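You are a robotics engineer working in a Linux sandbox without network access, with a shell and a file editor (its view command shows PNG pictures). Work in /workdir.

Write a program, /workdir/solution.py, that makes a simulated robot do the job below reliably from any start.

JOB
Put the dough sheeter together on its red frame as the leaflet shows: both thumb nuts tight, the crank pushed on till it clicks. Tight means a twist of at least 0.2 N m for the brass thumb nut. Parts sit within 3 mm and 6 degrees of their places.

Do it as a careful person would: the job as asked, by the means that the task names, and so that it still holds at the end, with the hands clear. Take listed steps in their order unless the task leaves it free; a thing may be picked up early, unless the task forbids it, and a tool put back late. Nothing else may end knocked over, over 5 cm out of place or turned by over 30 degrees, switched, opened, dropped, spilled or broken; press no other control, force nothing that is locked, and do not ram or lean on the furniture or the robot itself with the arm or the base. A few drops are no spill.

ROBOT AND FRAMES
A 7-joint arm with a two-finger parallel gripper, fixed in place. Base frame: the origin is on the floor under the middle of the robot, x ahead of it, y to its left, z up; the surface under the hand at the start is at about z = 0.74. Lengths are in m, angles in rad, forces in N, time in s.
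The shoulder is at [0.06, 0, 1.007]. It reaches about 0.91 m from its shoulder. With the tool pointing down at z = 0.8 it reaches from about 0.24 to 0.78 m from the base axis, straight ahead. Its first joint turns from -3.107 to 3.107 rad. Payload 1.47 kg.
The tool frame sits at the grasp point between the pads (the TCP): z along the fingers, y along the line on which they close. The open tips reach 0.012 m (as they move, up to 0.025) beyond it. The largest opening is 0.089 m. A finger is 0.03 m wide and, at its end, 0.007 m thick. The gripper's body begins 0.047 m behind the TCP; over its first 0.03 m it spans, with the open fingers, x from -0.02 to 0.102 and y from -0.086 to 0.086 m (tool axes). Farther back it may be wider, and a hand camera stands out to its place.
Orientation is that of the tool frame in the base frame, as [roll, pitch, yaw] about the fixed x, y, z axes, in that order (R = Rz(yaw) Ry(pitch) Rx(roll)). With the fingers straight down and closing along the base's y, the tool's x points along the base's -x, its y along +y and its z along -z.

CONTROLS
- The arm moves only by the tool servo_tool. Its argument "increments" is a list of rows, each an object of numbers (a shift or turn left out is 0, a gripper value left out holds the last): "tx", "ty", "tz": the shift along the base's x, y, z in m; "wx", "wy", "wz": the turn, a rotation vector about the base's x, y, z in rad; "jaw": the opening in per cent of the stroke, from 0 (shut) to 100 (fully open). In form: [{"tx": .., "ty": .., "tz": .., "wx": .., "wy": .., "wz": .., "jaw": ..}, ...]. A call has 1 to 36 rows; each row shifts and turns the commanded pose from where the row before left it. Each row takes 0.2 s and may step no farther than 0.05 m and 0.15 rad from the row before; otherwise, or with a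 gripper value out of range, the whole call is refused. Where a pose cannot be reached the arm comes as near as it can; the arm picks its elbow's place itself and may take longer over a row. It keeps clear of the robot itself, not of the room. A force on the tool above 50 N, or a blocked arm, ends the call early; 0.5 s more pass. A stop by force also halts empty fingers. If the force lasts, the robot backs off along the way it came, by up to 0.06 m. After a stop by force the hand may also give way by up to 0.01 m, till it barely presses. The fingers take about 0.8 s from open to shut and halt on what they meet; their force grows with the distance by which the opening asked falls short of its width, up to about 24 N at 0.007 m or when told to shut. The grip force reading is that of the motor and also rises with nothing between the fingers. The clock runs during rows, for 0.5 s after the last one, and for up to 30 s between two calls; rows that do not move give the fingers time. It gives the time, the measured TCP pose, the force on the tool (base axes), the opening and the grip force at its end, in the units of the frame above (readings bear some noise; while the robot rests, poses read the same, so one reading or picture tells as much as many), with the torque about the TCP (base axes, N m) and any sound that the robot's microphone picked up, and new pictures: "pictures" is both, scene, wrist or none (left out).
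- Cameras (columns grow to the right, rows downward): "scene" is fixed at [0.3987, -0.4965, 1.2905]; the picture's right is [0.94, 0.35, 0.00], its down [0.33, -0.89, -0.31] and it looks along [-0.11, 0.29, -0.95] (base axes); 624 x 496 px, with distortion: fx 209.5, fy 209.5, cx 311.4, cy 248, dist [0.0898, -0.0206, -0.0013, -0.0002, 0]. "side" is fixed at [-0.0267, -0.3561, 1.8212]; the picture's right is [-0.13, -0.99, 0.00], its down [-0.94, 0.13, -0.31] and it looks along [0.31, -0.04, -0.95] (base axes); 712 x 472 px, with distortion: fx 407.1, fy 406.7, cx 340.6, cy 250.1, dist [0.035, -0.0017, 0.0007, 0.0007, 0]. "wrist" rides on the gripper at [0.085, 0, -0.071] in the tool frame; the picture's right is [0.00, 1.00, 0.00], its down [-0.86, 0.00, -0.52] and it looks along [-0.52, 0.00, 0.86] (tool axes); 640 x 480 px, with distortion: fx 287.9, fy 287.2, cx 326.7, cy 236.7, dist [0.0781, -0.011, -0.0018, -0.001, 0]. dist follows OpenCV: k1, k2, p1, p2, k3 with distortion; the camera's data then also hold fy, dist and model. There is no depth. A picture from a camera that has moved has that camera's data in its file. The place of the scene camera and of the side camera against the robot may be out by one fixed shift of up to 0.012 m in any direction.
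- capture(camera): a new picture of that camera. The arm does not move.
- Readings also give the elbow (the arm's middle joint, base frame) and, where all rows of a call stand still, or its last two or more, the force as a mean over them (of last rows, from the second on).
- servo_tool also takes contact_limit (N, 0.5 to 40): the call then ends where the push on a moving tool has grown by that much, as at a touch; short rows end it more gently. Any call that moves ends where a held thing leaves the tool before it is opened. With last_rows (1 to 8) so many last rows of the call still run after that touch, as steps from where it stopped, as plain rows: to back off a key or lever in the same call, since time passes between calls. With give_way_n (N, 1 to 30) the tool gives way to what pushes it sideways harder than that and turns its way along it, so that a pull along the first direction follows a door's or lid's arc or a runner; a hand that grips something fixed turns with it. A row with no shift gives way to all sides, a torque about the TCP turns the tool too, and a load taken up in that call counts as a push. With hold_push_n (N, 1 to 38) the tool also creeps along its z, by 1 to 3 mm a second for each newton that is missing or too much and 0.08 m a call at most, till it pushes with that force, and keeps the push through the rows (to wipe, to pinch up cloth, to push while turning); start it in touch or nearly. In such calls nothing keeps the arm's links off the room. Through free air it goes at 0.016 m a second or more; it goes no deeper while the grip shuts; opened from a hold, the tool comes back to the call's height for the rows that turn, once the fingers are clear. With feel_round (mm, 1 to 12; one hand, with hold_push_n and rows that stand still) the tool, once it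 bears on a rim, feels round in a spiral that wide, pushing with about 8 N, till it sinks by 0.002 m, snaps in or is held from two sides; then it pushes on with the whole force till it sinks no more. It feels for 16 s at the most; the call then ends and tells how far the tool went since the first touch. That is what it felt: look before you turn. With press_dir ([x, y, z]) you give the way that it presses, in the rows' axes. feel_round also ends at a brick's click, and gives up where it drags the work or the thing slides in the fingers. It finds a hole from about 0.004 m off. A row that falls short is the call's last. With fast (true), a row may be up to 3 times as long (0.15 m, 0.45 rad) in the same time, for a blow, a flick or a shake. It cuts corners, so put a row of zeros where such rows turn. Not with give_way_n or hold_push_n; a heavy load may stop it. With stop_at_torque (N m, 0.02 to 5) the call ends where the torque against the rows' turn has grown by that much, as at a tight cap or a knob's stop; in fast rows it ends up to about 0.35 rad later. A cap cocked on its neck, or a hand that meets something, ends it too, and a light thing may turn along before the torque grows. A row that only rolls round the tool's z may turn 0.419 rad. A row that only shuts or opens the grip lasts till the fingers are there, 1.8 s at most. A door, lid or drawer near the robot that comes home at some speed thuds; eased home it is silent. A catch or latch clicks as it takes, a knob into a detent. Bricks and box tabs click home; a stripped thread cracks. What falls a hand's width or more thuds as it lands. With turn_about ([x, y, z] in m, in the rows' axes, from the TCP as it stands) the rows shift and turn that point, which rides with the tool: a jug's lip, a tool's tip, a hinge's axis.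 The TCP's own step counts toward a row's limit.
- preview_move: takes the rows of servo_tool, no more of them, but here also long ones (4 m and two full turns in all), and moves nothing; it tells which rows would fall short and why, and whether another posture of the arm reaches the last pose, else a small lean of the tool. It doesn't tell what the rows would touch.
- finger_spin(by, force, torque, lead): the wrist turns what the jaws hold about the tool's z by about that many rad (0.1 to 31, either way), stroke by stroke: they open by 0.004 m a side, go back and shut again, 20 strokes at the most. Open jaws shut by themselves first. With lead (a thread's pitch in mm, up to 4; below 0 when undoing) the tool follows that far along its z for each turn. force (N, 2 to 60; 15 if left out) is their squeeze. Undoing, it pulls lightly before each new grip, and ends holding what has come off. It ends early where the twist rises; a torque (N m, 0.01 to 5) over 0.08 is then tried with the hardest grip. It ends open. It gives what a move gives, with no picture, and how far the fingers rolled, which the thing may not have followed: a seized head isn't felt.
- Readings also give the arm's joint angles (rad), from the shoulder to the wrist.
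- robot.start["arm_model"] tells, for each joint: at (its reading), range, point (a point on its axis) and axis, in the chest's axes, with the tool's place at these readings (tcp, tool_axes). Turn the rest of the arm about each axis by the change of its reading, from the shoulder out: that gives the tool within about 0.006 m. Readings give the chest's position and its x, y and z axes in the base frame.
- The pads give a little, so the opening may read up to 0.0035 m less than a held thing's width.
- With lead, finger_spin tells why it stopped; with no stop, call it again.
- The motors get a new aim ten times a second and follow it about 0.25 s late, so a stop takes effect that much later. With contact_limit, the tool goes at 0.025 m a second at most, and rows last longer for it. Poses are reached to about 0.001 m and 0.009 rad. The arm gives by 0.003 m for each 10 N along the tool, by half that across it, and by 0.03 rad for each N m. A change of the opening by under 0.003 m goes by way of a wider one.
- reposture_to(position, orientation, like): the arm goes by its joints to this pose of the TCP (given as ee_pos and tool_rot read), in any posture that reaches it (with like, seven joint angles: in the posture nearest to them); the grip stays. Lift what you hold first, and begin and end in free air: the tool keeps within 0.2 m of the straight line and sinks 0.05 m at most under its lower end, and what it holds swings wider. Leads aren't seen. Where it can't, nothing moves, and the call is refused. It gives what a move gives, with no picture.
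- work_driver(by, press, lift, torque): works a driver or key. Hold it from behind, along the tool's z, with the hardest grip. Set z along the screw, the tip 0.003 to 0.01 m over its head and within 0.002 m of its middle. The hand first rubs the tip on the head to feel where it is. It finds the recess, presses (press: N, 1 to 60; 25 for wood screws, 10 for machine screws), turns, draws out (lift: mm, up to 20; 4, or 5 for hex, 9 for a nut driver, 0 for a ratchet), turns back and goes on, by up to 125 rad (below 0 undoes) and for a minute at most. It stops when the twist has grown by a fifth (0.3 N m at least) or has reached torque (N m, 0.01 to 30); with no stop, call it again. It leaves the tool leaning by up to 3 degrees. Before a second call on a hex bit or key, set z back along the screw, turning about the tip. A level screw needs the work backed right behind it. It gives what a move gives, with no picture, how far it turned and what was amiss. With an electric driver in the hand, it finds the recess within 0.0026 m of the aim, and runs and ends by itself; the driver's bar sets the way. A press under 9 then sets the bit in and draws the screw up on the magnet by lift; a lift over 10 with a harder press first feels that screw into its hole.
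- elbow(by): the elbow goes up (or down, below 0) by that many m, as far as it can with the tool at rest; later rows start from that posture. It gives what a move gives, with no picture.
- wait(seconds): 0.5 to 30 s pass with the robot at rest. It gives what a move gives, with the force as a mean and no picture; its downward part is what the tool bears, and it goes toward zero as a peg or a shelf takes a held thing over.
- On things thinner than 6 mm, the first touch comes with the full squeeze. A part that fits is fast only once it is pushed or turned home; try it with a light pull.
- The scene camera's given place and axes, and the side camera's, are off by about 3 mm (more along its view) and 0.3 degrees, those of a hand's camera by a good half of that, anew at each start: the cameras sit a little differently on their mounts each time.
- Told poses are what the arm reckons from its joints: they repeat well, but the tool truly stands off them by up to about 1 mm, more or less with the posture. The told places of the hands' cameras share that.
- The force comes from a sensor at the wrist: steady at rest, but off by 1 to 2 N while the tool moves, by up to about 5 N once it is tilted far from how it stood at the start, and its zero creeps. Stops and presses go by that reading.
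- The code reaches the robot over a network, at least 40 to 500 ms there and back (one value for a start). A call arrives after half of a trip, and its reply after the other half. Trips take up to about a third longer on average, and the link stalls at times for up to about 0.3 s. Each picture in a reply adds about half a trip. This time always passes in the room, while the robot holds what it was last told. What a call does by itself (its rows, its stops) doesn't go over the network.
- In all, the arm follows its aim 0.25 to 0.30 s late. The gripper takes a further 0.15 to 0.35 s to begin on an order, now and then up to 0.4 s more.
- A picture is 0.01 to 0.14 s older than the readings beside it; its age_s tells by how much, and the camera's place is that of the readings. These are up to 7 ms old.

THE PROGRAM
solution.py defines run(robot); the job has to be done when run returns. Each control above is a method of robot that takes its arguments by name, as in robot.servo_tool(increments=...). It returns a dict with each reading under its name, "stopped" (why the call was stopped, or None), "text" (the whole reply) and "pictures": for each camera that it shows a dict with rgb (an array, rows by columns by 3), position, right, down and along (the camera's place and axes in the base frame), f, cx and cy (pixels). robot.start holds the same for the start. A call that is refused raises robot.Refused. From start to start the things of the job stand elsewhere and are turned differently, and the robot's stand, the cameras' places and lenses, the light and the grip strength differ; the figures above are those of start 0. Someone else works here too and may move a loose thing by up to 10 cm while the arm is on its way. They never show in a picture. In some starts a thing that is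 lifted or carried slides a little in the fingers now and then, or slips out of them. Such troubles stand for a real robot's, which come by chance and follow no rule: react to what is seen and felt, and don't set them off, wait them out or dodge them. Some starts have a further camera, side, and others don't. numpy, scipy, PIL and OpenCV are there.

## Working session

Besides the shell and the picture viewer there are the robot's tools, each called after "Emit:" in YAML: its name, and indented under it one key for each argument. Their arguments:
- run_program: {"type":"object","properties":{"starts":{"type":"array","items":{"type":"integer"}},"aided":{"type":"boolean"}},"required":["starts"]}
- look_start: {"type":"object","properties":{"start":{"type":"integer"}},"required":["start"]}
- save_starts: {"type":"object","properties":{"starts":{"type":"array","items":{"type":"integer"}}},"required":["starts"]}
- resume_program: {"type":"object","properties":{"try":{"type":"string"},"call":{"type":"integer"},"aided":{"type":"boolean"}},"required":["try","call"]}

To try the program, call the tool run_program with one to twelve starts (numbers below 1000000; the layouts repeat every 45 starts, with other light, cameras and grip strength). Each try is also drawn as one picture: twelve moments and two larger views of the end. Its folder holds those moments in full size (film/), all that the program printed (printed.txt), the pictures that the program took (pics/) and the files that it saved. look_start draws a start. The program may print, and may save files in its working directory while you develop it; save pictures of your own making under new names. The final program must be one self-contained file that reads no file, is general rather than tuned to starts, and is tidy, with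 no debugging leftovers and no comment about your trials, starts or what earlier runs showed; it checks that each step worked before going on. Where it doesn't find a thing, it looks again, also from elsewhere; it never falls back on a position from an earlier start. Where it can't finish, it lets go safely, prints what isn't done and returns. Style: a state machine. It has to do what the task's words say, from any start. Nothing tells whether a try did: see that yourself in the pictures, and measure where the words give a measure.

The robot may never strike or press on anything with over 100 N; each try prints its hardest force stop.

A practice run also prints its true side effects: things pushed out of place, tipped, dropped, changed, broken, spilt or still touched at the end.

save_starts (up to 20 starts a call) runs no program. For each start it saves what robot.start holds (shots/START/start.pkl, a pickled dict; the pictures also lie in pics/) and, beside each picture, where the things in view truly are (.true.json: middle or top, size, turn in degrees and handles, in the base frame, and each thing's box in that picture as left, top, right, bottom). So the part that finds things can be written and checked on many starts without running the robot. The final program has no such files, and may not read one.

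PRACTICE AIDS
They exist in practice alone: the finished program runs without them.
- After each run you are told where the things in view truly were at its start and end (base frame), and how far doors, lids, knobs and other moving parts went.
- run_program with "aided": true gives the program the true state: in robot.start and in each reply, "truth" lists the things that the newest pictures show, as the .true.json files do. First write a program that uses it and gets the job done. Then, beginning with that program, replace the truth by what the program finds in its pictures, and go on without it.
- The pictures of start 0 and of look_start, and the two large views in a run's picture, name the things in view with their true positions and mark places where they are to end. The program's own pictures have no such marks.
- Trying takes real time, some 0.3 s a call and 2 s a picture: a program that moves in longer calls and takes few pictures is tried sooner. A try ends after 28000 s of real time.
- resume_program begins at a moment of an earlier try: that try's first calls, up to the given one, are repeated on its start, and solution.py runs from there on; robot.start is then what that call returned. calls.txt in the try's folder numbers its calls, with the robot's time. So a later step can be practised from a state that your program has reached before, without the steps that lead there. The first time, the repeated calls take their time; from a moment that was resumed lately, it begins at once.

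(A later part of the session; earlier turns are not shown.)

```bash
cd /workdir; sed -n 305,372p src/h_job.py; cat src/e_scene.py
```

```text
        if not parts:
            return self.find
        goals = self.goals(self.step.seats)
        self.plan = None
        for part in parts:
            plan = self.planner.transfer(part, part.pose, goals, self.plan.cost if self.plan else np.inf)
            if plan:
                self.part, self.plan = part, plan
        if not self.plan:
            plans = [(part, self.planner.staging(part, goals)) for part in parts]
            plans = [(part, plan) for part, plan in plans if plan]
            if not plans:
                self.part = parts[0]
                self.lose(fallen=True)
                raise Trouble("the hand finds no way to take it")
            self.part, self.plan = min(plans, key=lambda item: item[1].cost)
        return self.approach

    def review(self):
        """Looks the frame over before the bridge hides it."""
        self.see_frame(self.look_round(self.frame.middle, 0.97))
        return self.choose

    def lose(self, fallen):
        """Takes the present part off the list of known things, to be looked for."""
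        self.scene.things.remove(self.part)
        self.missing = Missing(self.part.kind, self.part.middle, fallen)
        self.part = self.held = self.pending = None

    def find(self):
        """Looks for a part round the spot where it was last, then over the whole table."""
        scene, self.searches = self.scene, self.searches + 1
        kind, near, fallen = self.missing or Missing(self.step.kind, None, False)
        if self.searches > 5:
            print(f"the {kind.name} is nowhere to be seen")
            return self.finish
        if near is not None and self.searches % 2:
            views = self.look_round(near, 0.92 + 0.01 * self.searches)
        else:
            views, near = self.sweep(0.2 * (-1) ** (self.searches // 2)), None
        scene.map_table(views)
        known = len(scene.things)
        if not fallen and kind in (DRIVE, IDLER):
            scene.find_rollers([kind], views)
        elif not fallen:
            scene.search(kind, 1, views, least=0.33)
        if len(scene.things) == known:
            rating, place = scene.search_fallen(kind, views, near)
            self.note("fallen", rating, place is not None and twist_of(place))
            if rating < (0.37 if self.searches < 3 else 0.33):
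                if near is None and rating > 0.15:
                    self.missing = Missing(kind, apply(place, kind.shape.middle), fallen)
                return self.find
            scene.add(kind, place)
        self.part, self.missing, self.searches = scene.things[-1], None, 0
        return self.choose

    def approach(self):
        """Looks at the part from just above its grasp."""
        part, pick = self.part, self.plan.pick
        top = apply(part.pose, part.shape.corners)[:, 2].max()
        hover = moved(pick.tool, (top + 0.035 - lowest(fingers_at(pick.opening), pick.tool)) * UP)
        self.travel(hover, pick.opening)
        self.move([hover], still=1, picture=True)
        view = self.arm.view()
        self.scene.things.remove(part)
        lyings = [shift(*-part.middle[:2]) @ part.pose]
        if part.kind is WHITE and abs(part.pose[2, 2]) > 0.99:


# ---------------------------------------------------------------- the things on the table

STRAIGHT, ACROSS, HALF_TURN = np.eye(4), rot_z(np.pi / 2), rot_z(np.pi)
UPSIDE_DOWN, ON_SIDE, ON_END = rot_x(np.pi), rot_x(np.pi / 2), rot_y(np.pi / 2)
NOTCH_OVER = shift(z=0.02) @ UPSIDE_DOWN


class Kind:
    """What a sort of thing looks like, and how it lies: as laid out (usual), or after a fall (tumbled)."""

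    def __init__(self, name, solids, tint, spacing=2.0, period=np.pi, turns=(STRAIGHT,), tumbles=(), raised=0.0):
        self.name, self.shape, self.tint, self.period = name, Shape(solids, spacing), tint, period
        self.usual = [shift(z=raised) @ self.lying(turn) for turn in turns]
        self.tumbled = [self.lying(turn) for turn in (*turns, *tumbles)]

    def lying(self, turn):
        """The pose, so turned, that lies on the table with its middle over the origin."""
        corners = apply(turn, self.shape.corners)
        low, high = corners.min(axis=0), corners.max(axis=0)
        return shift(*(-(low + high)[:2] / 2), TABLE_Z - low[2]) @ turn

    def span_of_yaws(self, lying):
        """How far the thing, lying so, can be turned before it looks the same again."""
        return max(0.0, self.period - 0.01) if abs(lying[2, 2]) > 0.99 else 2 * np.pi


FRAME = Kind("frame", frame_solids(), "red")
LEAFLET = Kind("leaflet", leaflet_solids(), "any", 5, 2 * np.pi)
REST = Kind("roller rest", rest_solids(), "brown")
TIN = Kind("tin", [rod(2, (0, 0), [(0, 90), (110, 90)], 48)], "green", 5, 0.0)
TRAY = Kind("crumb tray", tray_solids(), "yellow", tumbles=(UPSIDE_DOWN, ON_SIDE, ON_END))
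WHITE = Kind("white block", block_solids(20, False), "any", 1, turns=(STRAIGHT, UPSIDE_DOWN), tumbles=(ON_SIDE, ON_END))
BLUE = Kind("blue block", block_solids(31.5, True), "blue", 1, tumbles=(ON_SIDE, ON_END))
DRIVE = Kind("long drive roller", roller_solids(True), "any", period=2 * np.pi, raised=0.0077)
IDLER = Kind("short roller", roller_solids(False), "any", raised=0.0077)
FEED = Kind("feed table", table_solids(), "any", tumbles=(UPSIDE_DOWN, ON_SIDE, ON_END))
BRIDGE = Kind("top bridge", bridge_solids(), "red", tumbles=(UPSIDE_DOWN, rot_x(2.4)))
NUT = Kind("thumb nut", nut_solids(), "yellow", 1, 0.0, tumbles=(UPSIDE_DOWN, ON_SIDE))
CRANK = Kind("crank", crank_solids(), "any", 1.5, 2 * np.pi, tumbles=(ON_SIDE, inv(ON_SIDE), ON_END))
DRIVE_END = Shape([rod(0, (0, 0), [(90, 5), (99.6, 5)], 24), roller_solids(True)[-1]], 1)


class Thing:
    """A thing's pose in the base frame and, once it is fitted, its seat on the frame."""

    def __init__(self, kind, place):
        self.kind, self.shape, self.pose = kind, kind.shape, place
        self.seat = None

    @property
    def middle(self):
        return apply(self.pose, self.shape.middle)


class Scene:
    """What is known to stand where, and the search for it in pictures."""

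    def __init__(self, views):
        self.things, self.log = [], []
        self.chroma = np.median(np.vstack([v.chroma[(blur(v.steepness, 3) < 4) & v.clear][::20] for v in views]), axis=0)
        self.top, self.bare = np.zeros((2, *MAP_SIZE[::-1]), np.uint8)
        self.map_table(views)

    def merged(self, views, images, z):
        """The mean of the views' images on the table's map."""
        seen = sum(view.from_above(view.clear, z) for view in views)
        return sum(view.from_above(image, z) for view, image in zip(views, images)) / np.maximum(seen, 1)

    def map_table(self, views):
        """Adds the wide stretches of bare surface to the known table top."""
        bare = self.merged(views, [view.tint("bare", self.chroma) for view in views], TABLE_Z) > 0.6
        bare = cv2.morphologyEx(bare.astype(np.uint8), cv2.MORPH_OPEN, disc(5))
        _, labels, stats, _ = cv2.connectedComponentsWithStats(bare, connectivity=4)
        wide = np.isin(labels, 1 + np.flatnonzero(stats[1:, 4] * MAP_CELL ** 2 > 0.04))
        self.bare[wide] = 1
        if wide.any():
            cv2.fillConvexPoly(self.top, cv2.convexHull(cv2.findNonZero(self.top | wide)), 1)

    def mark_taken(self, spot):
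        cv2.circle(self.bare, ((spot[:2] - MAP_CORNER) / MAP_CELL).astype(int).tolist(), 15, 0, -1)

    def placed(self, but=None):
        return [(t.shape, t.pose) for t in self.things if t is not but]

    def blockers(self, thing=None, middle=None):
        """The other things near enough to hide some of this one."""
        middle = thing.middle if middle is None else middle
        return [(t.shape, t.pose) for t in self.things
                if t is not thing and np.linalg.norm(t.middle - middle) < t.shape.radius + 0.18]

    def seeds(self, kind, views, level, most):
        """Spots where the kind's colour gathers and no known thing accounts for it."""
        images = []
        for view in views:
            image = view.tint(kind.tint, self.chroma)
            for thing in self.things:
                mask = view.silhouette(thing.shape, thing.pose, 4)
                if thing.kind.tint not in ("any", kind.tint):
                    mask &= cv2.dilate(view.tint(thing.kind.tint, self.chroma), disc(2)) + view.dark > 0.2
                    mask |= view.silhouette(thing.shape, thing.pose, 4) & ~view.silhouette(thing.shape, thing.pose)
                image[mask] = 0
            images.append(image)
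        width = np.sort(kind.shape.high - kind.shape.low)[1:].mean() / 3.5
        cue = self.merged(views, images, level)
        top = cv2.dilate(self.top, disc(1 if kind.tint == "any" else 10))
        cue = (blur(cue * top, width / MAP_CELL) - 0.8 * blur(cue, 2.5 * width / MAP_CELL)) * top
        rows, columns = np.nonzero((cue == cv2.dilate(cue, disc(3))) & (cue > 0.08))
        order = np.argsort(-cue[rows, columns])[:most]
        return MAP_CORNER + np.c_[columns[order], rows[order]] * MAP_CELL

    def rating(self, kind, T, views, blockers):
        """How well the pictures bear out such a thing at T: about 0 by chance, up to 0.9."""
        total, shown = 0.0, 0.3
        for view in views:
            edges, share, _ = view.support(kind.shape, T, blockers)
            pixels = view.pixels(apply(T, kind.shape.inner))
            pixels = pixels[view.at(view.clear, pixels)]
            colour = view.at(view.tint(kind.tint, self.chroma), pixels).mean() - 0.5 if len(pixels) else 0.0
            total, shown = total + share * (edges + 0.4 * colour), shown + share
        return total / shown

    def match(self, kind, spot, views, lyings, span=None, yaws=None):
        """The best (rating, pose) for a further thing of this kind round a spot of the table."""
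        shape, middle = kind.shape, np.r_[spot[:2], TABLE_Z + 0.02]
        views = [view for view in views if view.covers(middle, shape.radius)]
        views = sorted(views, key=lambda view: np.linalg.norm(view.pixels(middle) - view.centre))[:3]
        step = float(np.clip(shape.radius / 25, 0.0015, 0.006))
        given = yaws is not None
        if not given:
            yaws = np.linspace(0, 2 * np.pi, 2 * round(np.pi * shape.radius / step / 1.7), endpoint=False)
        tints = [view.tint(kind.tint, self.chroma) for view in views]
        blockers = self.blockers(middle=middle)
        results = [(-np.inf, -1.0, np.eye(4))]
        for lying in lyings:
            grid = grid_of(span or 0.005 + 0.4 * shape.radius, step)
            for other, place in blockers:
                centres = grid + apply(shift(*spot[:2]) @ lying, shape.middle)
                grid = grid[other.depth(apply(inv(place), centres)) < 0]
            if not views or len(grid) == 0:
                continue
            starts = [shift(*spot[:2]) @ rot_z(yaw) @ lying for yaw in yaws if yaw <= kind.span_of_yaws(lying) or given]
            for _, T in scan(shape, starts, views, grid, step, tints)[:3]:
                reach = max(2.0, step * views[0].focal[0] / np.linalg.norm(views[0].eye - middle))
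                T = fit(shape, T, views, level_freedom(T), blockers, (reach, reach, 2, 1.5, 1.5))
                supports = [view.support(shape, T, blockers) for view in views]
                results.append((sum(s.rating * s.amount for s in supports), self.rating(kind, T, views, blockers), T))
        top = max(rating for _, rating, _ in results)
        return max((item for item in results if item[1] > top - 0.15), key=first)[1:]

    def search(self, kind, count, views, least):
        """Adds up to count further things of this kind, and gives them."""
        lyings = kind.usual
        level = apply(lyings[0], kind.shape.inner)[:, 2].mean()
        found, tried, spare, reach = [], {}, 3, 0.4
        while len(found) < count:
            for spot in self.seeds(kind, views, level, count + spare):
                if all(np.linalg.norm(spot - other) > 0.006 for other in tried):
                    tried[tuple(spot)] = self.match(kind, spot, views, lyings, 0.005 + reach * kind.shape.radius)
            good = {spot: rating for spot, (rating, T) in tried.items() if rating > least and self.has_room(kind, T)}
            if spare < 10 and max(good.values(), default=0) < 0.4:
                spare, reach, tried = 10, 0.8, {spot: tried[spot] for spot in good}
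            elif good:
                self.log.append((kind, sorted(good.values())[::-1]))
                found.append(self.add(kind, tried.pop(max(good, key=good.get))[1]))
            else:
                break
        return found

    def has_room(self, kind, T):
        """Whether such a thing at T would stand clear of the known ones."""
        return not any(gap(kind.shape, T, thing.shape, thing.pose) < -0.005 or thing.kind is kind
                       and np.linalg.norm(apply(T, kind.shape.middle) - thing.middle) < 0.015 for thing in self.things)

    def levels(self, spot):
        """The heights over the table of the surfaces at a spot on which something could lie."""
        heights = np.arange(0.0005, 0.17, 0.001)
        points = np.c_[np.tile(spot[:2], (len(heights), 1)), TABLE_Z + heights]
        solid = np.any([t.shape.depth(apply(inv(t.pose), points)) > -0.0005 for t in self.things], axis=0)
        return [heights[n] - 0.0005 for n in range(len(heights) - 15)
                if (n == 0 or solid[n - 1]) and not solid[n:n + 15].any()]

    def search_fallen(self, kind, views, near):
        """The best (rating, pose) for a thing that lies anyhow, on the table or on other things."""
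        def tries(spots):
            for spot in spots:
                lyings = [shift(z=level) @ lying for level in self.levels(spot) for lying in kind.tumbled]
                T = self.match(kind, spot, views, lyings)[1]
                blockers = self.blockers(middle=apply(T, kind.shape.middle))
                loose = fit(kind.shape, T, views, spread(0.005, 0.2), blockers, (5, 4, 3, 3, 2, 2, 1.5, 1.5))
                for place, doubt in ((T, 0.0), (loose, 0.04)):
                    if self.has_room(kind, place) and lowest(kind.shape, place) > TABLE_Z - 0.003:
                        yield self.rating(kind, place, views, blockers) - doubt, place

        level = TABLE_Z + min(kind.shape.high - kind.shape.low) / 2
        spots = np.vstack([self.seeds(kind, views, level + lift, 5) for lift in (0.0, 0.012)])
        spots = [spot for n, spot in enumerate(spots) if all(np.linalg.norm(spot - other) > 0.008 for other in spots[:n])]
        best = max(tries(spots), key=first, default=(0.0, None))
        if best[0] < 0.35 and near is not None:
            spots = near[:2] + grid_of(0.09, 0.008 + 0.55 * kind.shape.radius)[:, :2]
            best = max([best, *tries(spots)], key=first)
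        return best

    def add(self, kind, place):
        """Lists a thing; the table round it then counts as free of unknown things."""
        self.things.append(Thing(kind, place))
        cells = cv2.convexHull(((apply(place, kind.shape.corners)[:, :2] - MAP_CORNER) / MAP_CELL).astype(np.int32))
        cv2.fillConvexPoly(self.bare, cells, 1)
        cv2.polylines(self.bare, [cells], True, 1, round((0.04 + min(kind.shape.high[2], 0.06)) / MAP_CELL))
        self.bare &= self.top
        return self.things[-1]

    def loose(self, kind):
        return [thing for thing in self.things if thing.kind is kind and thing.seat is None]

    def find_parts(self, views):
        """Adds what is still unknown of the things laid out; tells whether all parts are known."""
        counts = {TIN: 1, BRIDGE: 1, TRAY: 1, BLUE: 2, NUT: 2, DRIVE: 1, IDLER: 1, REST: 1, FEED: 2, CRANK: 1, WHITE: 4}
        for kind, count in counts.items():
            if kind is DRIVE:
                self.find_rollers([roller for roller in (DRIVE, IDLER) if not self.loose(roller)], views)
            elif kind is not IDLER:
                self.search(kind, count - len(self.loose(kind)), views, least=0.15 if kind in (TIN, REST) else 0.3)
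        return all(len(self.loose(kind)) >= count for kind, count in counts.items() if kind not in (TIN, REST))

    def find_leaflet(self, views, beyond):
        """The leaflet stands somewhere beyond this point, seen from the robot."""
        results = []
        for bearing in heading(beyond) + np.radians([-30, -15, 0, 15, 30]):
            spot = beyond[:2] + 0.25 * np.array([np.cos(bearing), np.sin(bearing)])
            results.append(self.match(LEAFLET, spot, views, LEAFLET.usual, 0.12,
                                      bearing + np.radians(np.arange(-7, 8, 1.75))))
        rating, T = max(results, key=first)
        self.log.append((LEAFLET, [rating]))
        if rating > 0.3:
            self.add(LEAFLET, T)

    def long_end(self, roller, views):
        """The better (rating, pose) for the drive roller's long end at one end of this roller."""
        options = []
        for T in (roller.pose, roller.pose @ HALF_TURN):
            marks = np.array([view.support(DRIVE_END, T, [(IDLER.shape, T)] + self.blockers(roller)) for view in views])
            options.append((marks[:, 0] @ marks[:, 1] / (marks[:, 1].sum() + 0.3), T))
        return max(options, key=first)

    def find_rollers(self, wanted, views):
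        """Finds rollers by their bodies, then tells the long one by its end."""
        rollers = self.search(IDLER, len(wanted), views, least=0.2)
        if DRIVE in wanted and rollers:
            rating, T, roller = max(((*self.long_end(roller, views), roller) for roller in rollers), key=first)
            self.log.append((DRIVE, [rating]))
            if rating > 0 or len(rollers) == len(wanted):
                self.things.remove(roller)
                self.add(DRIVE, T)
```

```bash
cd /workdir; cat src/g_plan.py; cat src/c_models.py
```

```text
# ---------------------------------------------------------------- grasps and ways

Grasp = collections.namedtuple("Grasp", "pose width cost")
Goal = collections.namedtuple("Goal", "pose cost seat", defaults=(0.0, None))
Reach = collections.namedtuple("Reach", "cost tool goal opening")
Plan = collections.namedtuple("Plan", "cost grasp pick place")

MOST_TILT = np.radians(66)
# How far a way rises over its lower end, and how far it draws in toward the robot.
DETOURS = ((0, 0), (0.03, 0), (0.06, 0), (0.1, 0), (0.14, 0), (0.06, 0.15), (0.12, 0.15), (0.18, 0), (0.18, 0.15),
           (0.24, 0.2))


def pinches(centre, turn, width, bites, slides=(0,), cost=0.0):
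    """Grasps that close along the turned y at centre, from all round that line; lengths in mm.

    The tips reach past the centre by a bite. Earlier bites and short slides are preferred.
    """
    line = shift(*np.multiply(centre, MM)) @ turn
    return [Grasp(line @ shift(slide * MM) @ rot_y(tilt) @ DOWN @ side @ shift(z=bite * MM - fingertip(width * MM)),
                  width * MM, cost + 0.3 * rank + (slide / 25) ** 2)
            for rank, bite in enumerate(bites) for slide in slides for side in (np.eye(4), HALF_TURN)
            for tilt in np.radians(np.arange(-180, 180, 10))]


GRASPS = {
    TRAY: pinches((0, 0, 9), STRAIGHT, 34.7, (5.5,), (0, -15, 15, -28, 28)),
    WHITE: pinches((0, 0, 10), ACROSS, 21.1, (6, 3, 0, -2), (0, -6, 6, -15, 15)),
    BLUE: pinches((0, 0, 15.75), ACROSS, 21.1, (3, -1, -4), (0, -6, 6)),
    DRIVE: pinches((2, 0, 0), STRAIGHT, 30, (10,), (0, -12, 12)) + pinches((2, 0, 0), STRAIGHT, 30, (4, 2), cost=2),
    IDLER: pinches((0, 0, 0), STRAIGHT, 30, (10,), (0, -12, 12)) + pinches((0, 0, 0), STRAIGHT, 30, (4, 2), cost=2),
    FEED: pinches((63.5, 0, 74), ACROSS, 3, (6,), (0, -6, 6)) + pinches((0, 0, 58), STRAIGHT, 53, (7,)),
    BRIDGE: pinches((0, 0, 19), STRAIGHT, 18, (8,), (0, -10, 10)) + pinches((0, 0, 19), STRAIGHT, 18, (2,), cost=2),
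    NUT: pinches((0, 0, 11), STRAIGHT, 25.7, (7, 3, 0)),
    CRANK: pinches((18, 0, 21), STRAIGHT, 22, (7,)),
}
REGRASPS = {
    TRAY: pinches((40, 0, 9), STRAIGHT, 34.7, (6,)) + pinches((-40, 0, 9), STRAIGHT, 34.7, (6,))
    + pinches((40, 0, 9), ON_SIDE, 17.9, (8,)) + pinches((-40, 0, 9), ON_SIDE, 17.9, (8,))
    + pinches((0, 0, 9), STRAIGHT, 34.7, (1, -2), cost=1),
    WHITE: pinches((0, 0, 10), STRAIGHT, 33.8, (3, 0)) + pinches((0, 0, 10), ON_SIDE, 19.8, (3, 0)),
    BLUE: pinches((0, 0, 15.75), STRAIGHT, 33.8, (3, 0)) + pinches((0, 0, 15.75), ON_SIDE, 31.3, (3, 0)),
    FEED: pinches((63.5, 15, 68), ACROSS, 3, (4,)) + pinches((63.5, -15, 68), ACROSS, 3, (4,))
    + pinches((63.5, 0, 22), ACROSS, 3, (4,)) + pinches((45, 0, 58), STRAIGHT, 53, (7,))
    + pinches((63.5, 0, 74), ACROSS, 3, (1,), (0, -14, 14), cost=1),
    BRIDGE: pinches((0, 0, 4), STRAIGHT, 63.8, (3,), cost=0.5) + pinches((0, 0, 19), ACROSS, 68, (6, 0, -3)),
    NUT: pinches((0, 0, 8), ON_SIDE, 16.1, (4, 0)),
    CRANK: pinches((40.2, 0, 46), STRAIGHT, 18, (6,)) + pinches((40.2, 0, 46), ACROSS, 18, (5, 2))
    + pinches((20, 0, 12.7), ACROSS, 61, (4,)),
}
ROLLS = [rot_x(a) for a in np.radians([0, -12, 12, -24, 24, -34, 34])]
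LOOK_ALIKES = {
    TRAY: [STRAIGHT, HALF_TURN], WHITE: [STRAIGHT, HALF_TURN], FEED: [STRAIGHT, HALF_TURN],
    BLUE: [flip @ turn for flip in (STRAIGHT, shift(z=0.0315) @ UPSIDE_DOWN) for turn in (STRAIGHT, HALF_TURN)],
    BRIDGE: [STRAIGHT, HALF_TURN], CRANK: [STRAIGHT], DRIVE: ROLLS,
    IDLER: ROLLS + [HALF_TURN @ roll for roll in ROLLS], NUT: [rot_z(a) for a in np.arange(12) * np.pi / 6],
}


def tilt_of(tool):
    return np.arccos(np.clip(-tool[..., 2, 2], -1, 1))


def way_out(goal):
    """The direction from which a thing goes to its goal: from above, or along its axis where that lies level."""
    return goal.pose[:3, 2] if goal.seat is not None and abs(goal.seat[2, 2]) < 0.5 else UP


def before(tool, goal):
    """A tool pose that lies on the way to a goal."""
    if way_out(goal) is not UP:
        return moved(tool, 0.025 * way_out(goal))
    return moved(tool, max(0.08, 0 if goal.seat is None else TABLE_Z + 0.2 - tool[2, 3]) * UP)


class Planner:
    """Chooses grasps and ways that the arm reaches and that keep the hand clear."""

    def __init__(self, chain, scene):
        self.chain, self.scene = chain, scene
        self.spurned = []
        self.column = Shape([rod(2, (0, 0), [(0, 60), (400, 60)], 12), box((-200, 100), (-130, 130), (-40, 10))], 10)
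        self.column_pose = shift(*chain.shoulder[:2], TABLE_Z)

    def obstacles(self, but=None):
        return self.scene.placed(but) + [(self.column, self.column_pose)]

    def posture_costs(self, tools, goals):
        """How awkward each tool pose is for the arm; endless where it, or the way to it, is out of reach."""
        tools, on_frame = np.array(tools), goals[0].seat is not None
        both, reached = self.chain.solve([*tools, *map(before, tools, goals)])
        q, reached = both[:len(tools)], reached.reshape(2, -1).all(axis=0)
        bend = both[:, 3].reshape(2, -1).min(axis=0)
        wrist = tools[:, :3, 3] - 0.25 * tools[:, :3, 2] - self.chain.shoulder
        near = np.linalg.norm(wrist[:, :2], axis=1)
        cost = (3 * tilt_of(tools) ** 2 + 0.6 * (q[:, 6] / 2) ** 4 + ramp(-bend, -0.95, -0.72)
                + 4 * ramp(-near, -0.24, -0.08) + 0.5 * (q[:, 4] / 1.5) ** 2 + 3.3 * ramp(-q[:, 5], -0.7, -0.12))
        easy = (q[:, 5] > 0.35) & (np.abs(q[:, 4]) < 2.0) & (np.abs(q[:, 6]) < 2.7)
        return np.where(reached & (easy & (near > 0.16) | on_frame & (q[:, 3] > FOLDED)), cost, np.inf)

    def crowding(self, tools, opening, obstacles, least, slack=0.0):
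        """A cost for how near the hand comes to things at these poses; endless where it would touch."""
        cost = 0.0
        for shape, needed, wanted, floor in ((fingers_at(opening), least, 0.005, 0.0025),
                                             (HAND_BODY, 0.004, 0.016, 0.012)):
            room = wanted
            for tool in tools:
                if lowest(shape, tool) < TABLE_Z + floor - slack:
                    return np.inf
                for other, place in obstacles:
                    room = min(room, gap(shape, tool, other, place, wanted))
                    if room < needed - slack:
                        return np.inf
            cost += 1.5 * ((wanted - room) / (wanted - needed)) ** 2
        return cost

    def pick_cost(self, tool, grasp, obstacles):
        """The cost of coming down round the part, and the opening for that."""
        way = [moved(tool, height * UP) for height in (0, 0.015, 0.04, 0.08)]
        return min((self.crowding(way, grasp.width + spare, obstacles, 0.0015) + cost, grasp.width + spare)
                   for spare, cost in ((0.016, 0), (0.008, 0.7)))

    def place_cost(self, tool, goal, grasp, obstacles, slack=0.0):
        """The cost of letting go and drawing back, and the opening for that."""
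        way = [moved(tool, length * way_out(goal)) for length in (0, 0.015, 0.04)]
        return min((self.crowding(way, grasp.width + spare, obstacles, 0.0005, slack) + cost, grasp.width + spare)
                   for spare, cost in ((0.014, 0), (0.008, 0.3), (0.004, 0.8)))

    def reaches(self, grasps, goals):
        """For each grasp, the (cost, tool, goal) that the arm reaches with the part at a goal, cheapest first."""
        options = [(n, goal.pose @ grasp.pose, goal) for n, grasp in enumerate(grasps) for goal in goals]
        options = [(n, tool, goal) for n, tool, goal in options if tilt_of(tool) < MOST_TILT]
        table = [[] for _ in grasps]
        costs = self.posture_costs([o[1] for o in options], [o[2] for o in options]) if options else []
        for (n, tool, goal), cost in zip(options, costs):
            if np.isfinite(cost):
                table[n].append((cost + goal.cost, tool, goal))
        return [sorted(row, key=first) for row in table]

    def cheapest(self, row, judge, budget):
        best = Reach(budget, None, None, None)
        for cost, tool, goal in row:
            if cost < best.cost:
                extra, opening = judge(tool, goal)
                if cost + extra < best.cost:
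                    best = Reach(cost + extra, tool, goal, opening)
        return best

    def placing(self, thing, grasp, goals, slack=0.0, others=None):
        """The best reach to one of the goals with the thing held so, or None."""
        others = others or self.obstacles(thing)
        row = self.reaches([grasp], goals)[0]
        place = self.cheapest(row, lambda tool, goal: self.place_cost(tool, goal, grasp, others, slack), np.inf)
        return place if place.goal else None

    def transfer(self, thing, start, goals, budget=np.inf):
        """The best plan to take the thing from the pose start to one of the goals, or None."""
        kind, others = thing.kind, self.obstacles(thing)
        grasps = GRASPS[kind] + (REGRASPS.get(kind, []) if goals[0].seat is None else [])
        picks = self.reaches(grasps, [Goal(start @ turn) for turn in LOOK_ALIKES[kind]])
        usable = [n for n, row in enumerate(picks) if row]
        places = dict(zip(usable, self.reaches([grasps[n] for n in usable], goals)))
        floors = {n: grasps[n].cost + picks[n][0][0] + places[n][0][0] for n in usable if places[n]}
        best = None
        for n in sorted(floors, key=floors.get):
            grasp = grasps[n]
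            if floors[n] >= budget:
                break
            cost = grasp.cost + sum(1.5 for other in self.spurned if other is grasp)
            pick = self.cheapest(picks[n], lambda tool, goal: self.pick_cost(
                tool, grasp, others + [(thing.shape, goal.pose)]), budget - cost - places[n][0][0])
            if pick.goal is None:
                continue
            place = self.cheapest(places[n], lambda tool, goal: self.place_cost(tool, goal, grasp, others),
                                  budget - cost - pick.cost)
            if place.goal:
                budget = cost + pick.cost + place.cost
                best = Plan(budget, grasp, pick, place)
        return best

    def free_spots(self, thing):
        """Spots of the table in easy reach, those with the most room round them first."""
        inland = cv2.distanceTransform(self.scene.top, cv2.DIST_L2, 5) * MAP_CELL
        bare = cv2.distanceTransform(self.scene.bare, cv2.DIST_L2, 5) * MAP_CELL
        rows, columns = np.nonzero((np.minimum(inland - 0.04, bare - 0.005) > thing.shape.radius)[::6, ::6])
        spots = np.c_[MAP_CORNER + np.c_[columns, rows] * 6 * MAP_CELL, np.full(len(rows), TABLE_Z + 0.01)]
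        away = np.linalg.norm((spots - self.chain.shoulder)[:, :2], axis=1)
        room = np.min([np.linalg.norm((spots[:, None] - apply(t.pose, t.shape.probes[::3]))[..., :2], axis=2).min(axis=1)
                       for t in self.scene.things if t is not thing], axis=0) - thing.shape.radius
        merit = np.minimum(room, 0.1) - 0.3 * np.abs(away - 0.47) - 0.05 * np.linalg.norm(spots - thing.middle, axis=1)
        chosen = []
        for n in np.argsort(-merit):
            if room[n] > 0.015 and 0.28 < away[n] < 0.68 and all(np.linalg.norm(spots[n] - other) > 0.09 for other in chosen):
                chosen.append(spots[n])
        return chosen[:4]

    def stages(self, kind, spot, turns=(STRAIGHT,)):
        """Goals for setting a thing down at a spot."""
        return [Goal(shift(*spot[:2]) @ rot_z(yaw) @ lying @ turn, 0.0 if lying is kind.tumbled[0] else 1.0)
                for lying in kind.tumbled for turn in turns
                for yaw in np.arange(0, kind.span_of_yaws(lying) + 0.001, np.pi / 4)]

    def staging(self, thing, goals):
        """A plan to set the thing down where it is fewer moves from a goal, or None."""
        kind = thing.kind
        for most_moves in (1, 3):
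            for spot in self.free_spots(thing):
                waiting, onward = self.stages(kind, spot), goals
                for _ in range(most_moves):
                    plans = [self.transfer(thing, stage.pose, onward) for stage in waiting]
                    onward = [Goal(stage.pose @ turn, stage.cost + plan.cost)
                              for stage, plan in zip(waiting, plans) if plan for turn in LOOK_ALIKES[kind]]
                    waiting = [stage for stage, plan in zip(waiting, plans) if not plan]
                    if not onward:
                        break
                    plan = self.transfer(thing, thing.pose, onward)
                    if plan:
                        return plan
        return None

    def clear(self, tools, shapes, obstacles, room):
        """Whether the shapes (each with its pose in tool axes) keep this room at all the tool poses."""
        return all(lowest(shape, tool @ held) > TABLE_Z + room
                   and all(gap(shape, tool @ held, other, place, room) >= room for other, place in obstacles)
                   for tool in tools for shape, held in shapes)

    def route(self, start, target, shapes, obstacles):
        """Poses from start up, across and to the target or a point above it, clear of all things; or None."""
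        for room, (rise, pull) in itertools.product((0.018, 0.007), DETOURS):
            level = min(start[2, 3], target[2, 3]) + rise
            if rise >= 0.1:
                level = max(level, start[2, 3], target[2, 3])
            ends = [moved(T, max(0, level - T[2, 3]) * UP) for T in (start, target)]
            inner = [moved(T, pull * unit((self.chain.shoulder - T[:3, 3]) * [1, 1, 0])) for T in ends
                     if pull and np.linalg.norm((self.chain.shoulder - T[:3, 3])[:2]) > 0.33 + pull]
            postures = self.chain.solve([ends[0]] + inner + [ends[1]])[0]
            path = [postures[:1]]
            for a, b in zip(postures, postures[1:]):
                tools = self.chain.forward(np.linspace(a, b, 30))[0]
                length = np.linalg.norm(np.diff(tools[:, :3, 3], axis=0), axis=1).sum()
                turn = sum(np.linalg.norm(rotvec_of(inv(p) @ q)) for p, q in zip(tools, tools[1:]))
                path.append(np.linspace(a, b, 2 + int(max(length / 0.037, turn / 0.13)))[1:])
            tools = self.chain.forward(np.vstack(path))[0]
            if self.clear(np.roll(tools, len(tools) // 2, axis=0), shapes, obstacles, room):
                return list(tools)
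        return None

    def lowered(self, tools, start, target, shapes, obstacles):
        """The same way, only as high as things demand, so that what slips from the fingers does not fall far."""
        floor, heights = min(start[2, 3], target[2, 3]), []
        for tool in tools:
            lower = moved(tool, -0.015 * UP)
            while lower[2, 3] > floor and self.clear([lower], shapes, obstacles, 0.025):
                lower = moved(lower, -0.015 * UP)
            heights.append(lower[2, 3] + 0.015)
        heights = [start[2, 3], *heights, target[2, 3]]
        way = [moved(tool, (max(heights[n:n + 3]) - tool[2, 3]) * UP) for n, tool in enumerate(tools)]
        postures, reached = self.chain.solve(way)
        return way if reached.all() and np.abs(np.diff(postures, axis=0)).max(initial=0) < 0.7 else tools


def frame_solids():
    post = prism([(12.6, 43.8), (33.9, 43.8), (33.9, 116), (15.1, 116), (12.6, 111)], 0, (74.1, 85.9))
    fence = (11.8, 18.4)
    quarter = [post, box((65.8, 68.5), (19.3, 81), fence), box((52.3, 65.8), (19.3, 21.9), fence),
               box((52.3, 65.8), (78.3, 81), fence)]
    half = mirrored(quarter, 1, -1, 1) + [
        box((74.1, 85.9), (-33.9, 33.9), (11.8, 43.8)), box((56.7, 59.4), (-13.7, 13.7), fence),
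        rod(2, (80, -23), [(116, 3), (138.7, 3), (139.6, 2.2)], 16)]
    return mirrored(half, -1, -1, 1) + [box((-109.6, 109.6), (-87.7, 87.7), (0, 11.8))]


def block_solids(height, notch_below):
    """An H-shaped block that rides on the posts, with a half-round notch on top."""
    angles = np.linspace(0, np.pi / 2, 5)
    ys, deep = 5.5 * np.sin(angles), 5.5 * np.cos(angles)
    top, foot = height - 0.1 - deep, 0.1 + deep * notch_below
    zs = (0.1, height - 0.1)
    half = [prism([(ys[i], foot[i]), (ys[i + 1], foot[i + 1]), (ys[i + 1], top[i + 1]), (ys[i], top[i])],
                  0, (-10.55, 10.55)) for i in range(4)]
    half += [box((-10.55, 10.55), (5.5, 12), zs)] + mirrored([box((6.67, 10.55), (12, 16.9), zs)], -1, 1, 1)
    return mirrored(half, 1, -1, 1)


def tray_solids():
    walls = [box((-55.3, 55.3), (14.9, 17.3), (0, 17.9)), box((52.9, 55.3), (-14.9, 14.9), (0, 17.9))]
    return mirrored(walls, -1, -1, 1) + [box((-52.9, 52.9), (-14.9, 14.9), (0, 2))]


def roller_solids(drive):
    solids = [rod(0, (0, 0), [(-a, r), (b, r)], 24) for a, b, r in
              ((59.5, 59.5, 15), (67.4, 67.4, 8), (93.6, 99.6 if drive else 93.6, 5))]
    return solids + [rod(0, (0, 0), [(99.6, 3.7), (115.4, 3.7)], 24)] * drive


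def rest_solids():
    chocks = [box((43.5, 53.4), ys, (7.7, 16)) for ys in ((16, 22), (50, 56))]
    return [box((-59.8, 59.8), (-65.6, 65.6), (0, 7.7))] + mirrored(mirrored(chocks, -1, 1, 1), 1, -1, 1)


def table_solids():
    return mirrored([box((62.2, 64.8), (-26.8, 26.8), (0, 82.3))], -1, 1, 1) + [
        box((-62.2, 62.2), (-26.5, 26.5), (50.6, 65.4))]


def bridge_solids():
    hole = rod(2, (80, -23), [(7.8, 3.6), (8.05, 3.6)], 12)
    return [box((-93.8, 93.8), (-31.9, 31.9), (0, 7.8)), box((-34.3, 34.3), (-8.5, 8.5), (7.8, 29.8))] + mirrored(
        [hole], -1, -1, 1)


def nut_solids():
    return [rod(2, (0, 0), [(6, 12.85), (16, 12.85), (16.9, 12)], 32), rod(2, (0, 0), [(0, 9), (6, 9)], 20),
            rod(2, (0, 0), [(16.9, 3.85), (17.15, 3.85)], 16)]


def crank_solids():
    """The hub's socket opens downward at the origin."""
    return [rod(2, (0, 0), [(0, 10.8), (16.3, 10.8)]), rod(2, (40, 0), [(0, 10), (16.3, 10)]),
            box((-9.6, 50.3), (-9.3, 9.3), (16.3, 25.4)), rod(2, (40, 0), [(25.4, 6.3), (30, 9), (58, 9), (62, 6.1)])]


def leaflet_solids():
    """The sheet leans back from its lower edge, which lies along y."""
    return [prism([(0, 2), (148.5, 259.2), (149.5, 258.7), (1, 1.5)], 1, (-210, 210))]


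def fingertip(opening):
    """How far the tips reach beyond the tool's origin at this opening."""
    return float(np.interp(opening, [0.02, 0.035, 0.045, 0.062, 0.075, 0.089],
                           [0.025, 0.0242, 0.023, 0.0199, 0.0166, 0.0122]))


@functools.cache
def fingers_shape(opening_mm):
    pad, tip = opening_mm / 2, fingertip(opening_mm * MM) / MM
    outline = [(-11, tip), (11, tip), (15, tip - 4), (15, tip - 43), (-15, tip - 43), (-15, tip - 4)]
    elbow = min(pad + 44, 86)
    finger = [prism(outline, 1, (pad, pad + 6.8)), box((-9, 9), (pad + 6.8, pad + 13), (tip - 43, tip - 19)),
              prism([(pad, tip - 42), (pad + 16, tip - 41), (elbow, tip - 66), (elbow, -80), (35, -95),
                     (10, -70)], 0, (-17, 17))]
    return Shape(mirrored(finger, 1, -1, 1), spacing=4)


def fingers_at(opening):
    """The fingers at this opening, in tool axes."""
    return fingers_shape(round(opening / MM))


HAND_BODY = Shape([box((-20, 30), (-36, 36), (-46, -77)),
                   np.vstack([box((-20, 20), (-40, 40), (-70,)), box((-40, 40), (-52, 52), (-110, -150))]),
                   box((66, 102), (-25, 25), (-97, -55)), box((-56, -34), (-26, 26), (-128, -72)),
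                   prism([(30, -130), (40, -130), (80, -88), (70, -84)], 1, (-6, 6)),
                   rod(2, (0, 0), [(-290, 55), (-150, 50)], 8)], spacing=6)
```

```bash
cd /workdir; cat src/a_head.py src/b_shape.py src/f_arm.py
```

```text
"""Assembles the dough sheeter on its red frame, in the order of the leaflet."""
import collections
import functools
import itertools
import operator

import cv2
import numpy as np
from scipy.spatial import ConvexHull
from scipy.spatial.transform import Rotation

MM = 0.001
TABLE_Z = 0.74
UP = np.array([0.0, 0.0, 1.0])
first = operator.itemgetter(0)


# ---------------------------------------------------------------- poses

def unit(v):
    v = np.asarray(v, float)
    return v / np.linalg.norm(v)


def wrap(angle, period=2 * np.pi):
    return (angle + period / 2) % period - period / 2


def pose(position=(0, 0, 0), rotvec=(0, 0, 0)):
    T = np.eye(4)
    T[:3, :3] = cv2.Rodrigues(np.asarray(rotvec, float))[0]
    T[:3, 3] = position
    return T


def shift(x=0.0, y=0.0, z=0.0):
    return pose((x, y, z))


def rot_x(a):
    return pose(rotvec=(a, 0, 0))


def rot_y(a):
    return pose(rotvec=(0, a, 0))


def rot_z(a):
    return pose(rotvec=(0, 0, a))


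def inv(T):
    out = np.eye(4)
    out[:3, :3] = T[:3, :3].T
    out[:3, 3] = -T[:3, :3].T @ T[:3, 3]
    return out


def apply(T, points):
    return np.asarray(points, float) @ T[:3, :3].T + T[:3, 3]


def rotvec_of(T):
    return Rotation.from_matrix(T[:3, :3]).as_rotvec()


def twist_of(T):
    return np.r_[T[:3, 3], rotvec_of(T)]


def heading(v):
    return float(np.arctan2(v[1], v[0]))


def adjoint(T):
    """Carries a small (shift, turn) from the axes of T into the outer axes."""
    A = np.zeros((6, 6))
    A[:3, :3] = A[3:, 3:] = T[:3, :3]
    A[:3, 3:] = np.cross(T[:3, 3], T[:3, :3].T).T
    return A


def moved(T, offset):
    out = T.copy()
    out[:3, 3] += offset
    return out


def swung(T, centre, angle):
    """The pose turned about the upright through a point."""
    return shift(*centre) @ rot_z(angle) @ moved(T, -centre)


# ---------------------------------------------------------------- solid models

def box(xs, ys, zs):
    return np.array(list(itertools.product(xs, ys, zs)), float)


def prism(outline, axis, ends):
    return np.array([np.insert(np.array(p, float), axis, e) for p in outline for e in ends])


def rod(axis, middle, profile, sides=28):
    """A turned solid; profile lists (place along the axis, radius)."""
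    angles = np.arange(sides) * 2 * np.pi / sides
    ring = np.c_[np.cos(angles), np.sin(angles)]
    return np.vstack([np.insert(middle + r * ring, axis, at, axis=1) for at, r in profile])


def mirrored(solids, *signs):
    return list(solids) + [s * np.array(signs) for s in solids]


class Shape:
    """A union of convex solids (corners in mm), with points along its edges."""

    def __init__(self, solids, spacing=2.0):
        self.solids = [np.asarray(s, float) * MM for s in solids]
        self.corners = np.vstack(self.solids)
        planes, edges, offset = [], [], 0
        for solid in self.solids:
            hull = ConvexHull(solid)
            planes.append(np.unique(hull.equations.round(6), axis=0))
            for face, others in enumerate(hull.neighbors):
                for k, other in enumerate(others):
                    a, b = hull.equations[face, :3], hull.equations[other, :3]
                    if other > face and a @ b < 0.99999:
                        i, j = np.delete(hull.simplices[face], k)
                        count = max(1, round(np.linalg.norm(solid[i] - solid[j]) / MM / spacing))
                        edges += [np.r_[offset + i, offset + j, (n + 0.5) / count, a, b, 0.5 / count]
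                                  for n in range(count)]
            offset += len(solid)
        self.planes = np.vstack(planes)
        self.firsts = np.cumsum([0] + [len(p) for p in planes[:-1]])
        edges = np.array(edges)
        start, end = self.corners[edges[:, 0].astype(int)], self.corners[edges[:, 1].astype(int)]
        points = start + (end - start) * edges[:, 2:3]
        tangents = (end - start) / np.linalg.norm(end - start, axis=1, keepdims=True)
        a, b = edges[:, 3:6], edges[:, 6:9]
        angles = (np.arange(24) + 0.5) * np.pi / 12
        filled = np.mean([self.depth(points + 2e-4 * (np.cos(t) * a + np.sin(t) * np.cross(tangents, a))) > -1e-6
                          for t in angles], axis=0)
        smooth = np.sum(a * b, axis=1) > 0.8
        keep = np.where(smooth, filled < 0.55, (np.abs(filled - 0.5) > 0.09) & (filled < 0.9))
        keep = np.random.default_rng(0).permutation(np.flatnonzero(keep))
        self.lengths = (2 * np.linalg.norm(end - start, axis=1) * edges[:, 9])[keep]
        self.points, self.tangents, self.smooth = points[keep], tangents[keep], smooth[keep]
        self.side_a, self.side_b = a[keep], b[keep]
        self.low, self.high = self.corners.min(0), self.corners.max(0)
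        self.middle = (self.low + self.high) / 2
        self.radius = np.linalg.norm(self.corners - self.middle, axis=1).max()

    def depth(self, points):
        """How deep each point lies in the shape; below 0 outside."""
        heights = self.planes[:, :3] @ points.T + self.planes[:, 3:]
        return -np.maximum.reduceat(heights, self.firsts).min(axis=0)

    def hides(self, points, eye, margin=-1e-4):
        """Which points the shape, grown by margin, hides from the eye."""
        heights = self.planes[:, :3] @ points.T + self.planes[:, 3:] - margin
        rates = self.planes[:, :3] @ (eye - points).T
        rates[np.abs(rates) < 1e-12] = 1e-12
        cuts = -heights / rates
        enter = np.maximum.reduceat(np.where(rates < 0, cuts, 0.0), self.firsts)
        leave = np.minimum.reduceat(np.where(rates > 0, cuts, 1.0), self.firsts)
        return (np.maximum(enter, 0) < np.minimum(leave, 1)).any(axis=0)

    def edges_seen(self, eye, most=900):
        """The indices of edge points that show from the eye."""
        rays = eye - self.points
        a, b = np.sum(rays * self.side_a, axis=1) > 0, np.sum(rays * self.side_b, axis=1) > 0
        index = np.flatnonzero(np.where(self.smooth, a != b, a | b))[:most]
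        return index[~self.hides(self.points[index], eye)]

    def inner(self):
        """Points spread through the shape's volume."""
        points = np.random.default_rng(0).uniform(self.low, self.high, (3000, 3))
        return points[self.depth(points) > 0][:60]

    def probes(self):
        """A thinned set of surface points, for clearance tests."""
        points = np.vstack([self.corners, self.points])
        return points[np.unique(np.round(points / 0.004), axis=0, return_index=True)[1]]


def gap(shape_a, pose_a, shape_b, pose_b, limit=0.02):
    """About the least distance between two placed shapes, up to limit."""
    between = inv(pose_b) @ pose_a
    if np.linalg.norm(apply(between, shape_a.middle) - shape_b.middle) > shape_a.radius + shape_b.radius + limit:
        return limit
    least = limit
    for mover, other, T in ((shape_a, shape_b, between), (shape_b, shape_a, inv(between))):
        points = apply(T, mover.probes)
        near = np.all((points > other.low - limit) & (points < other.high + limit), axis=1)
        if near.any():
            least = min(least, -other.depth(points[near]).max())
    return least


def lowest(shape, T):
    return apply(T, shape.corners)[:, 2].min()


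# ---------------------------------------------------------------- the arm

FULL_OPENING = 0.089
FOLDED = 2.4
DOWN = rot_x(np.pi)


class Trouble(Exception):
    """A step did not go as planned."""


def jaw(opening):
    return float(np.clip(100 * opening / FULL_OPENING, 0, 100))


class Kinematics:
    """The arm's chain, for many postures at once."""

    def __init__(self, start):
        model = start["arm_model"]
        chest = pose(start["chest position"])
        chest[:3, :3] = np.array(start["chest axes"]).T
        self.zero = np.array(model["at"])
        self.points = apply(chest, model["point"])
        self.axes = np.array([chest[:3, :3] @ unit(a) for a in model["axis"]])
        self.tool = pose(model["tcp"])
        self.tool[:3, :3] = Rotation.from_matrix(np.array(model["tool_axes"]).T).as_matrix()
        self.tool = chest @ self.tool
        self.shoulder = self.points[0]
        self.limits = np.array(model["range"]) + [0.12, -0.12]
        self.limits[3], self.limits[4] = (0.72, 3.13), (-4.7, 4.7)

    def forward(self, q):
        """The tool's poses, and each joint's place and axis."""
        T = np.tile(np.eye(4), (len(q), 1, 1))
        link = T.copy()
        points, axes = [], []
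        for j in range(7):
            points.append(T[:, :3, :3] @ self.points[j] + T[:, :3, 3])
            axes.append(T[:, :3, :3] @ self.axes[j])
            link[:, :3, :3] = Rotation.from_rotvec(np.outer(q[:, j] - self.zero[j], self.axes[j])).as_matrix()
            link[:, :3, 3] = self.points[j] - link[:, :3, :3] @ self.points[j]
            T = T @ link
        return T @ self.tool, np.stack(points, axis=1), np.stack(axes, axis=1)

    def natural(self, targets):
        """A first guess with the elbow up."""
        wrist = targets[:, :3, 3] - 0.25 * targets[:, :3, 2] - self.shoulder
        bearing = np.arctan2(wrist[:, 1], wrist[:, 0])
        side = np.c_[-np.sin(bearing), np.cos(bearing), 0 * bearing]
        q = np.tile([0, 0.3, 0, 1.7, 0, 1.1, 0], (len(targets), 1))
        q[:, 0] = bearing
        q[:, 6] = np.arctan2(-np.sum(targets[:, :3, 0] * side, axis=1), -np.sum(targets[:, :3, 1] * side, axis=1))
        return q

    def solve(self, targets):
        """Joint angles for each pose, and whether they reach it; the wrist turns over only where it has to."""
        targets = np.array(targets)
        guess = self.natural(targets)
        q, reached = self.refine(targets, guess)
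        tucked = np.flatnonzero((q[:, 3] > FOLDED) & ((q[:, 5] < 0.1) | ~reached) & (np.abs(guess[:, 6]) > 1.5))
        if len(tucked):
            guess[:, 1:] = np.c_[np.tile([-0.1, 0, 2.8, np.pi, 0.4], (len(q), 1)), wrap(guess[:, 6] - np.pi)]
            other, works = self.refine(targets[tucked], guess[tucked])
            q[tucked[works]], reached[tucked[works]] = other[works], True
        q[:, 4] = wrap(q[:, 4])
        return q, reached

    def refine(self, targets, q):
        ease = np.array([1, 1, 0.15, 1, 1, 1, 1])
        for _ in range(30):
            T, points, axes = self.forward(q)
            turn = Rotation.from_matrix(targets[:, :3, :3] @ T[:, :3, :3].transpose(0, 2, 1)).as_rotvec()
            error = np.c_[targets[:, :3, 3] - T[:, :3, 3], 0.3 * turn]
            reached = np.linalg.norm(error, axis=1) < 5e-4
            if reached.all():
                break
            J = np.concatenate([np.cross(axes, T[:, None, :3, 3] - points), 0.3 * axes], axis=2) * ease[:, None]
            square = J.transpose(0, 2, 1) @ J + 1e-4 * np.eye(6)
            step = (J @ np.linalg.solve(square, error[..., None]))[..., 0] * ease
            step *= 0.4 / np.maximum(0.4, np.abs(step).max(axis=1, keepdims=True))
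            q = np.clip(q + step, self.limits[:, 0], self.limits[:, 1])
        return q, reached


class Arm:
    """Moves the tool, and keeps the last readings."""

    def __init__(self, robot):
        self.robot = robot
        self.chain = Kinematics(robot.start)
        self.reply = robot.start
        self.camera_error, self.bias = np.eye(4), np.eye(4)
        self.sounds = ""

    @property
    def tool(self):
        T = pose(self.reply["ee_pos"] + self.bias[:3, 3])
        T[:3, :3] = self.bias[:3, :3] @ Rotation.from_euler("xyz", self.reply["tool_rot"]).as_matrix()
        return T

    def match_readings(self, views):
        """Finds the small bias, in base axes, by which the tool's readings stand off those of its camera."""
        unmount = inv(views[0].told) @ views[0].tool
        terms = np.vstack([np.c_[view.tool[:3, :3], np.eye(3)] for view in views])
        gaps = np.vstack([np.c_[(view.told @ unmount - view.tool)[:3, 3], rotvec_of(view.told @ unmount @ inv(view.tool))]
                          for view in views])
        self.bias = pose(*np.linalg.lstsq(terms, gaps, rcond=0.02)[0][3:].T) @ self.bias

    @property
    def joints(self):
        return np.array(self.reply["joint angles"])

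    @property
    def opening(self):
        return self.reply["gripper_width"]

    def call(self, control, **arguments):
        """Runs a control of the robot; tells why it was stopped, or None."""
        self.reply = control(**arguments)
        self.sounds += "".join(line for line in self.reply["text"].splitlines() if line.startswith("heard"))
        return self.reply["stopped"]

    def send(self, rows, **options):
        return self.call(self.robot.servo_tool, increments=rows, **options)

    def follow(self, poses, step=0.045, opening=None, still=0, picture=False, **options):
        """Goes through the poses in straight lines, with rows of up to step; tells why it was stopped, or None."""
        rows, last = [], self.tool
        for target, length in zip(poses, np.broadcast_to(step, len(poses))):
            offset, turn = target[:3, 3] - last[:3, 3], rotvec_of(target @ inv(last))
            count = int(np.ceil(max(np.linalg.norm(offset) / length, np.linalg.norm(turn) / 0.145, 1e-6)))
            row = dict(zip(("tx", "ty", "tz", "wx", "wy", "wz"), (np.r_[offset, turn] / count).tolist()))
            rows += [dict(row) for _ in range(count)]
            last = target
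        rows += [{"tx": 0.0} for _ in range(still)]
        if opening is not None:
            rows[0]["jaw"] = jaw(opening)
        for done in range(0, len(rows), 36):
            shoot = picture and done + 36 >= len(rows)
            stopped = self.send(rows[done:done + 36], pictures="wrist" if shoot else "none", **options)
            if stopped:
                return stopped
        return None

    def set_opening(self, opening):
        self.send([{"jaw": jaw(opening)}])

    def spin(self, **options):
        """Turns what is between the fingers; tells why that was stopped, or None."""
        return self.call(self.robot.finger_spin, **options)

    def rise_to(self, height, step=0.02):
        self.follow([moved(self.tool, max(0.0, height - self.tool[2, 3]) * UP)], step=step)

    def raise_elbow(self):
        """Brings the elbow back up where it has sagged sideways."""
        elbows = self.chain.forward(np.array([self.chain.solve([self.tool])[0][0], self.joints]))[1][:, 3]
        if np.linalg.norm(elbows[0] - elbows[1]) > 0.05:
            try:
                self.call(self.robot.elbow, by=0.3)
            except self.robot.Refused:
                pass

    def reposture(self, target):
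        """Goes by the joints into the elbow-up posture, where the arm finds a way."""
        try:
            self.call(self.robot.reposture_to, position=target[:3, 3].tolist(),
                      orientation=Rotation.from_matrix(target[:3, :3]).as_euler("xyz").tolist(),
                      like=self.chain.solve([target])[0][0].tolist())
        except self.robot.Refused:
            pass

    def straighten(self):
        """Goes back into the elbow-up posture, high over the table, if the arm has swung out of it."""
        if np.abs(self.chain.solve([self.tool])[0][0] - self.joints).max() > 1.2 or self.joints[5] < 0.2:
            self.rise_to(TABLE_Z + 0.36)
            self.reposture(shift(*self.chain.shoulder[:2]) @ rot_z(heading(self.tool[:3, 3])) @ shift(0.42, 0, 1.1) @ DOWN)

    def view(self):
        """The hand camera's picture from the present pose."""
        if "wrist" not in self.reply["pictures"]:
            self.follow([], still=1, picture=True)
        return View(self.reply["pictures"]["wrist"], self.camera_error, self.tool, self.opening)
```

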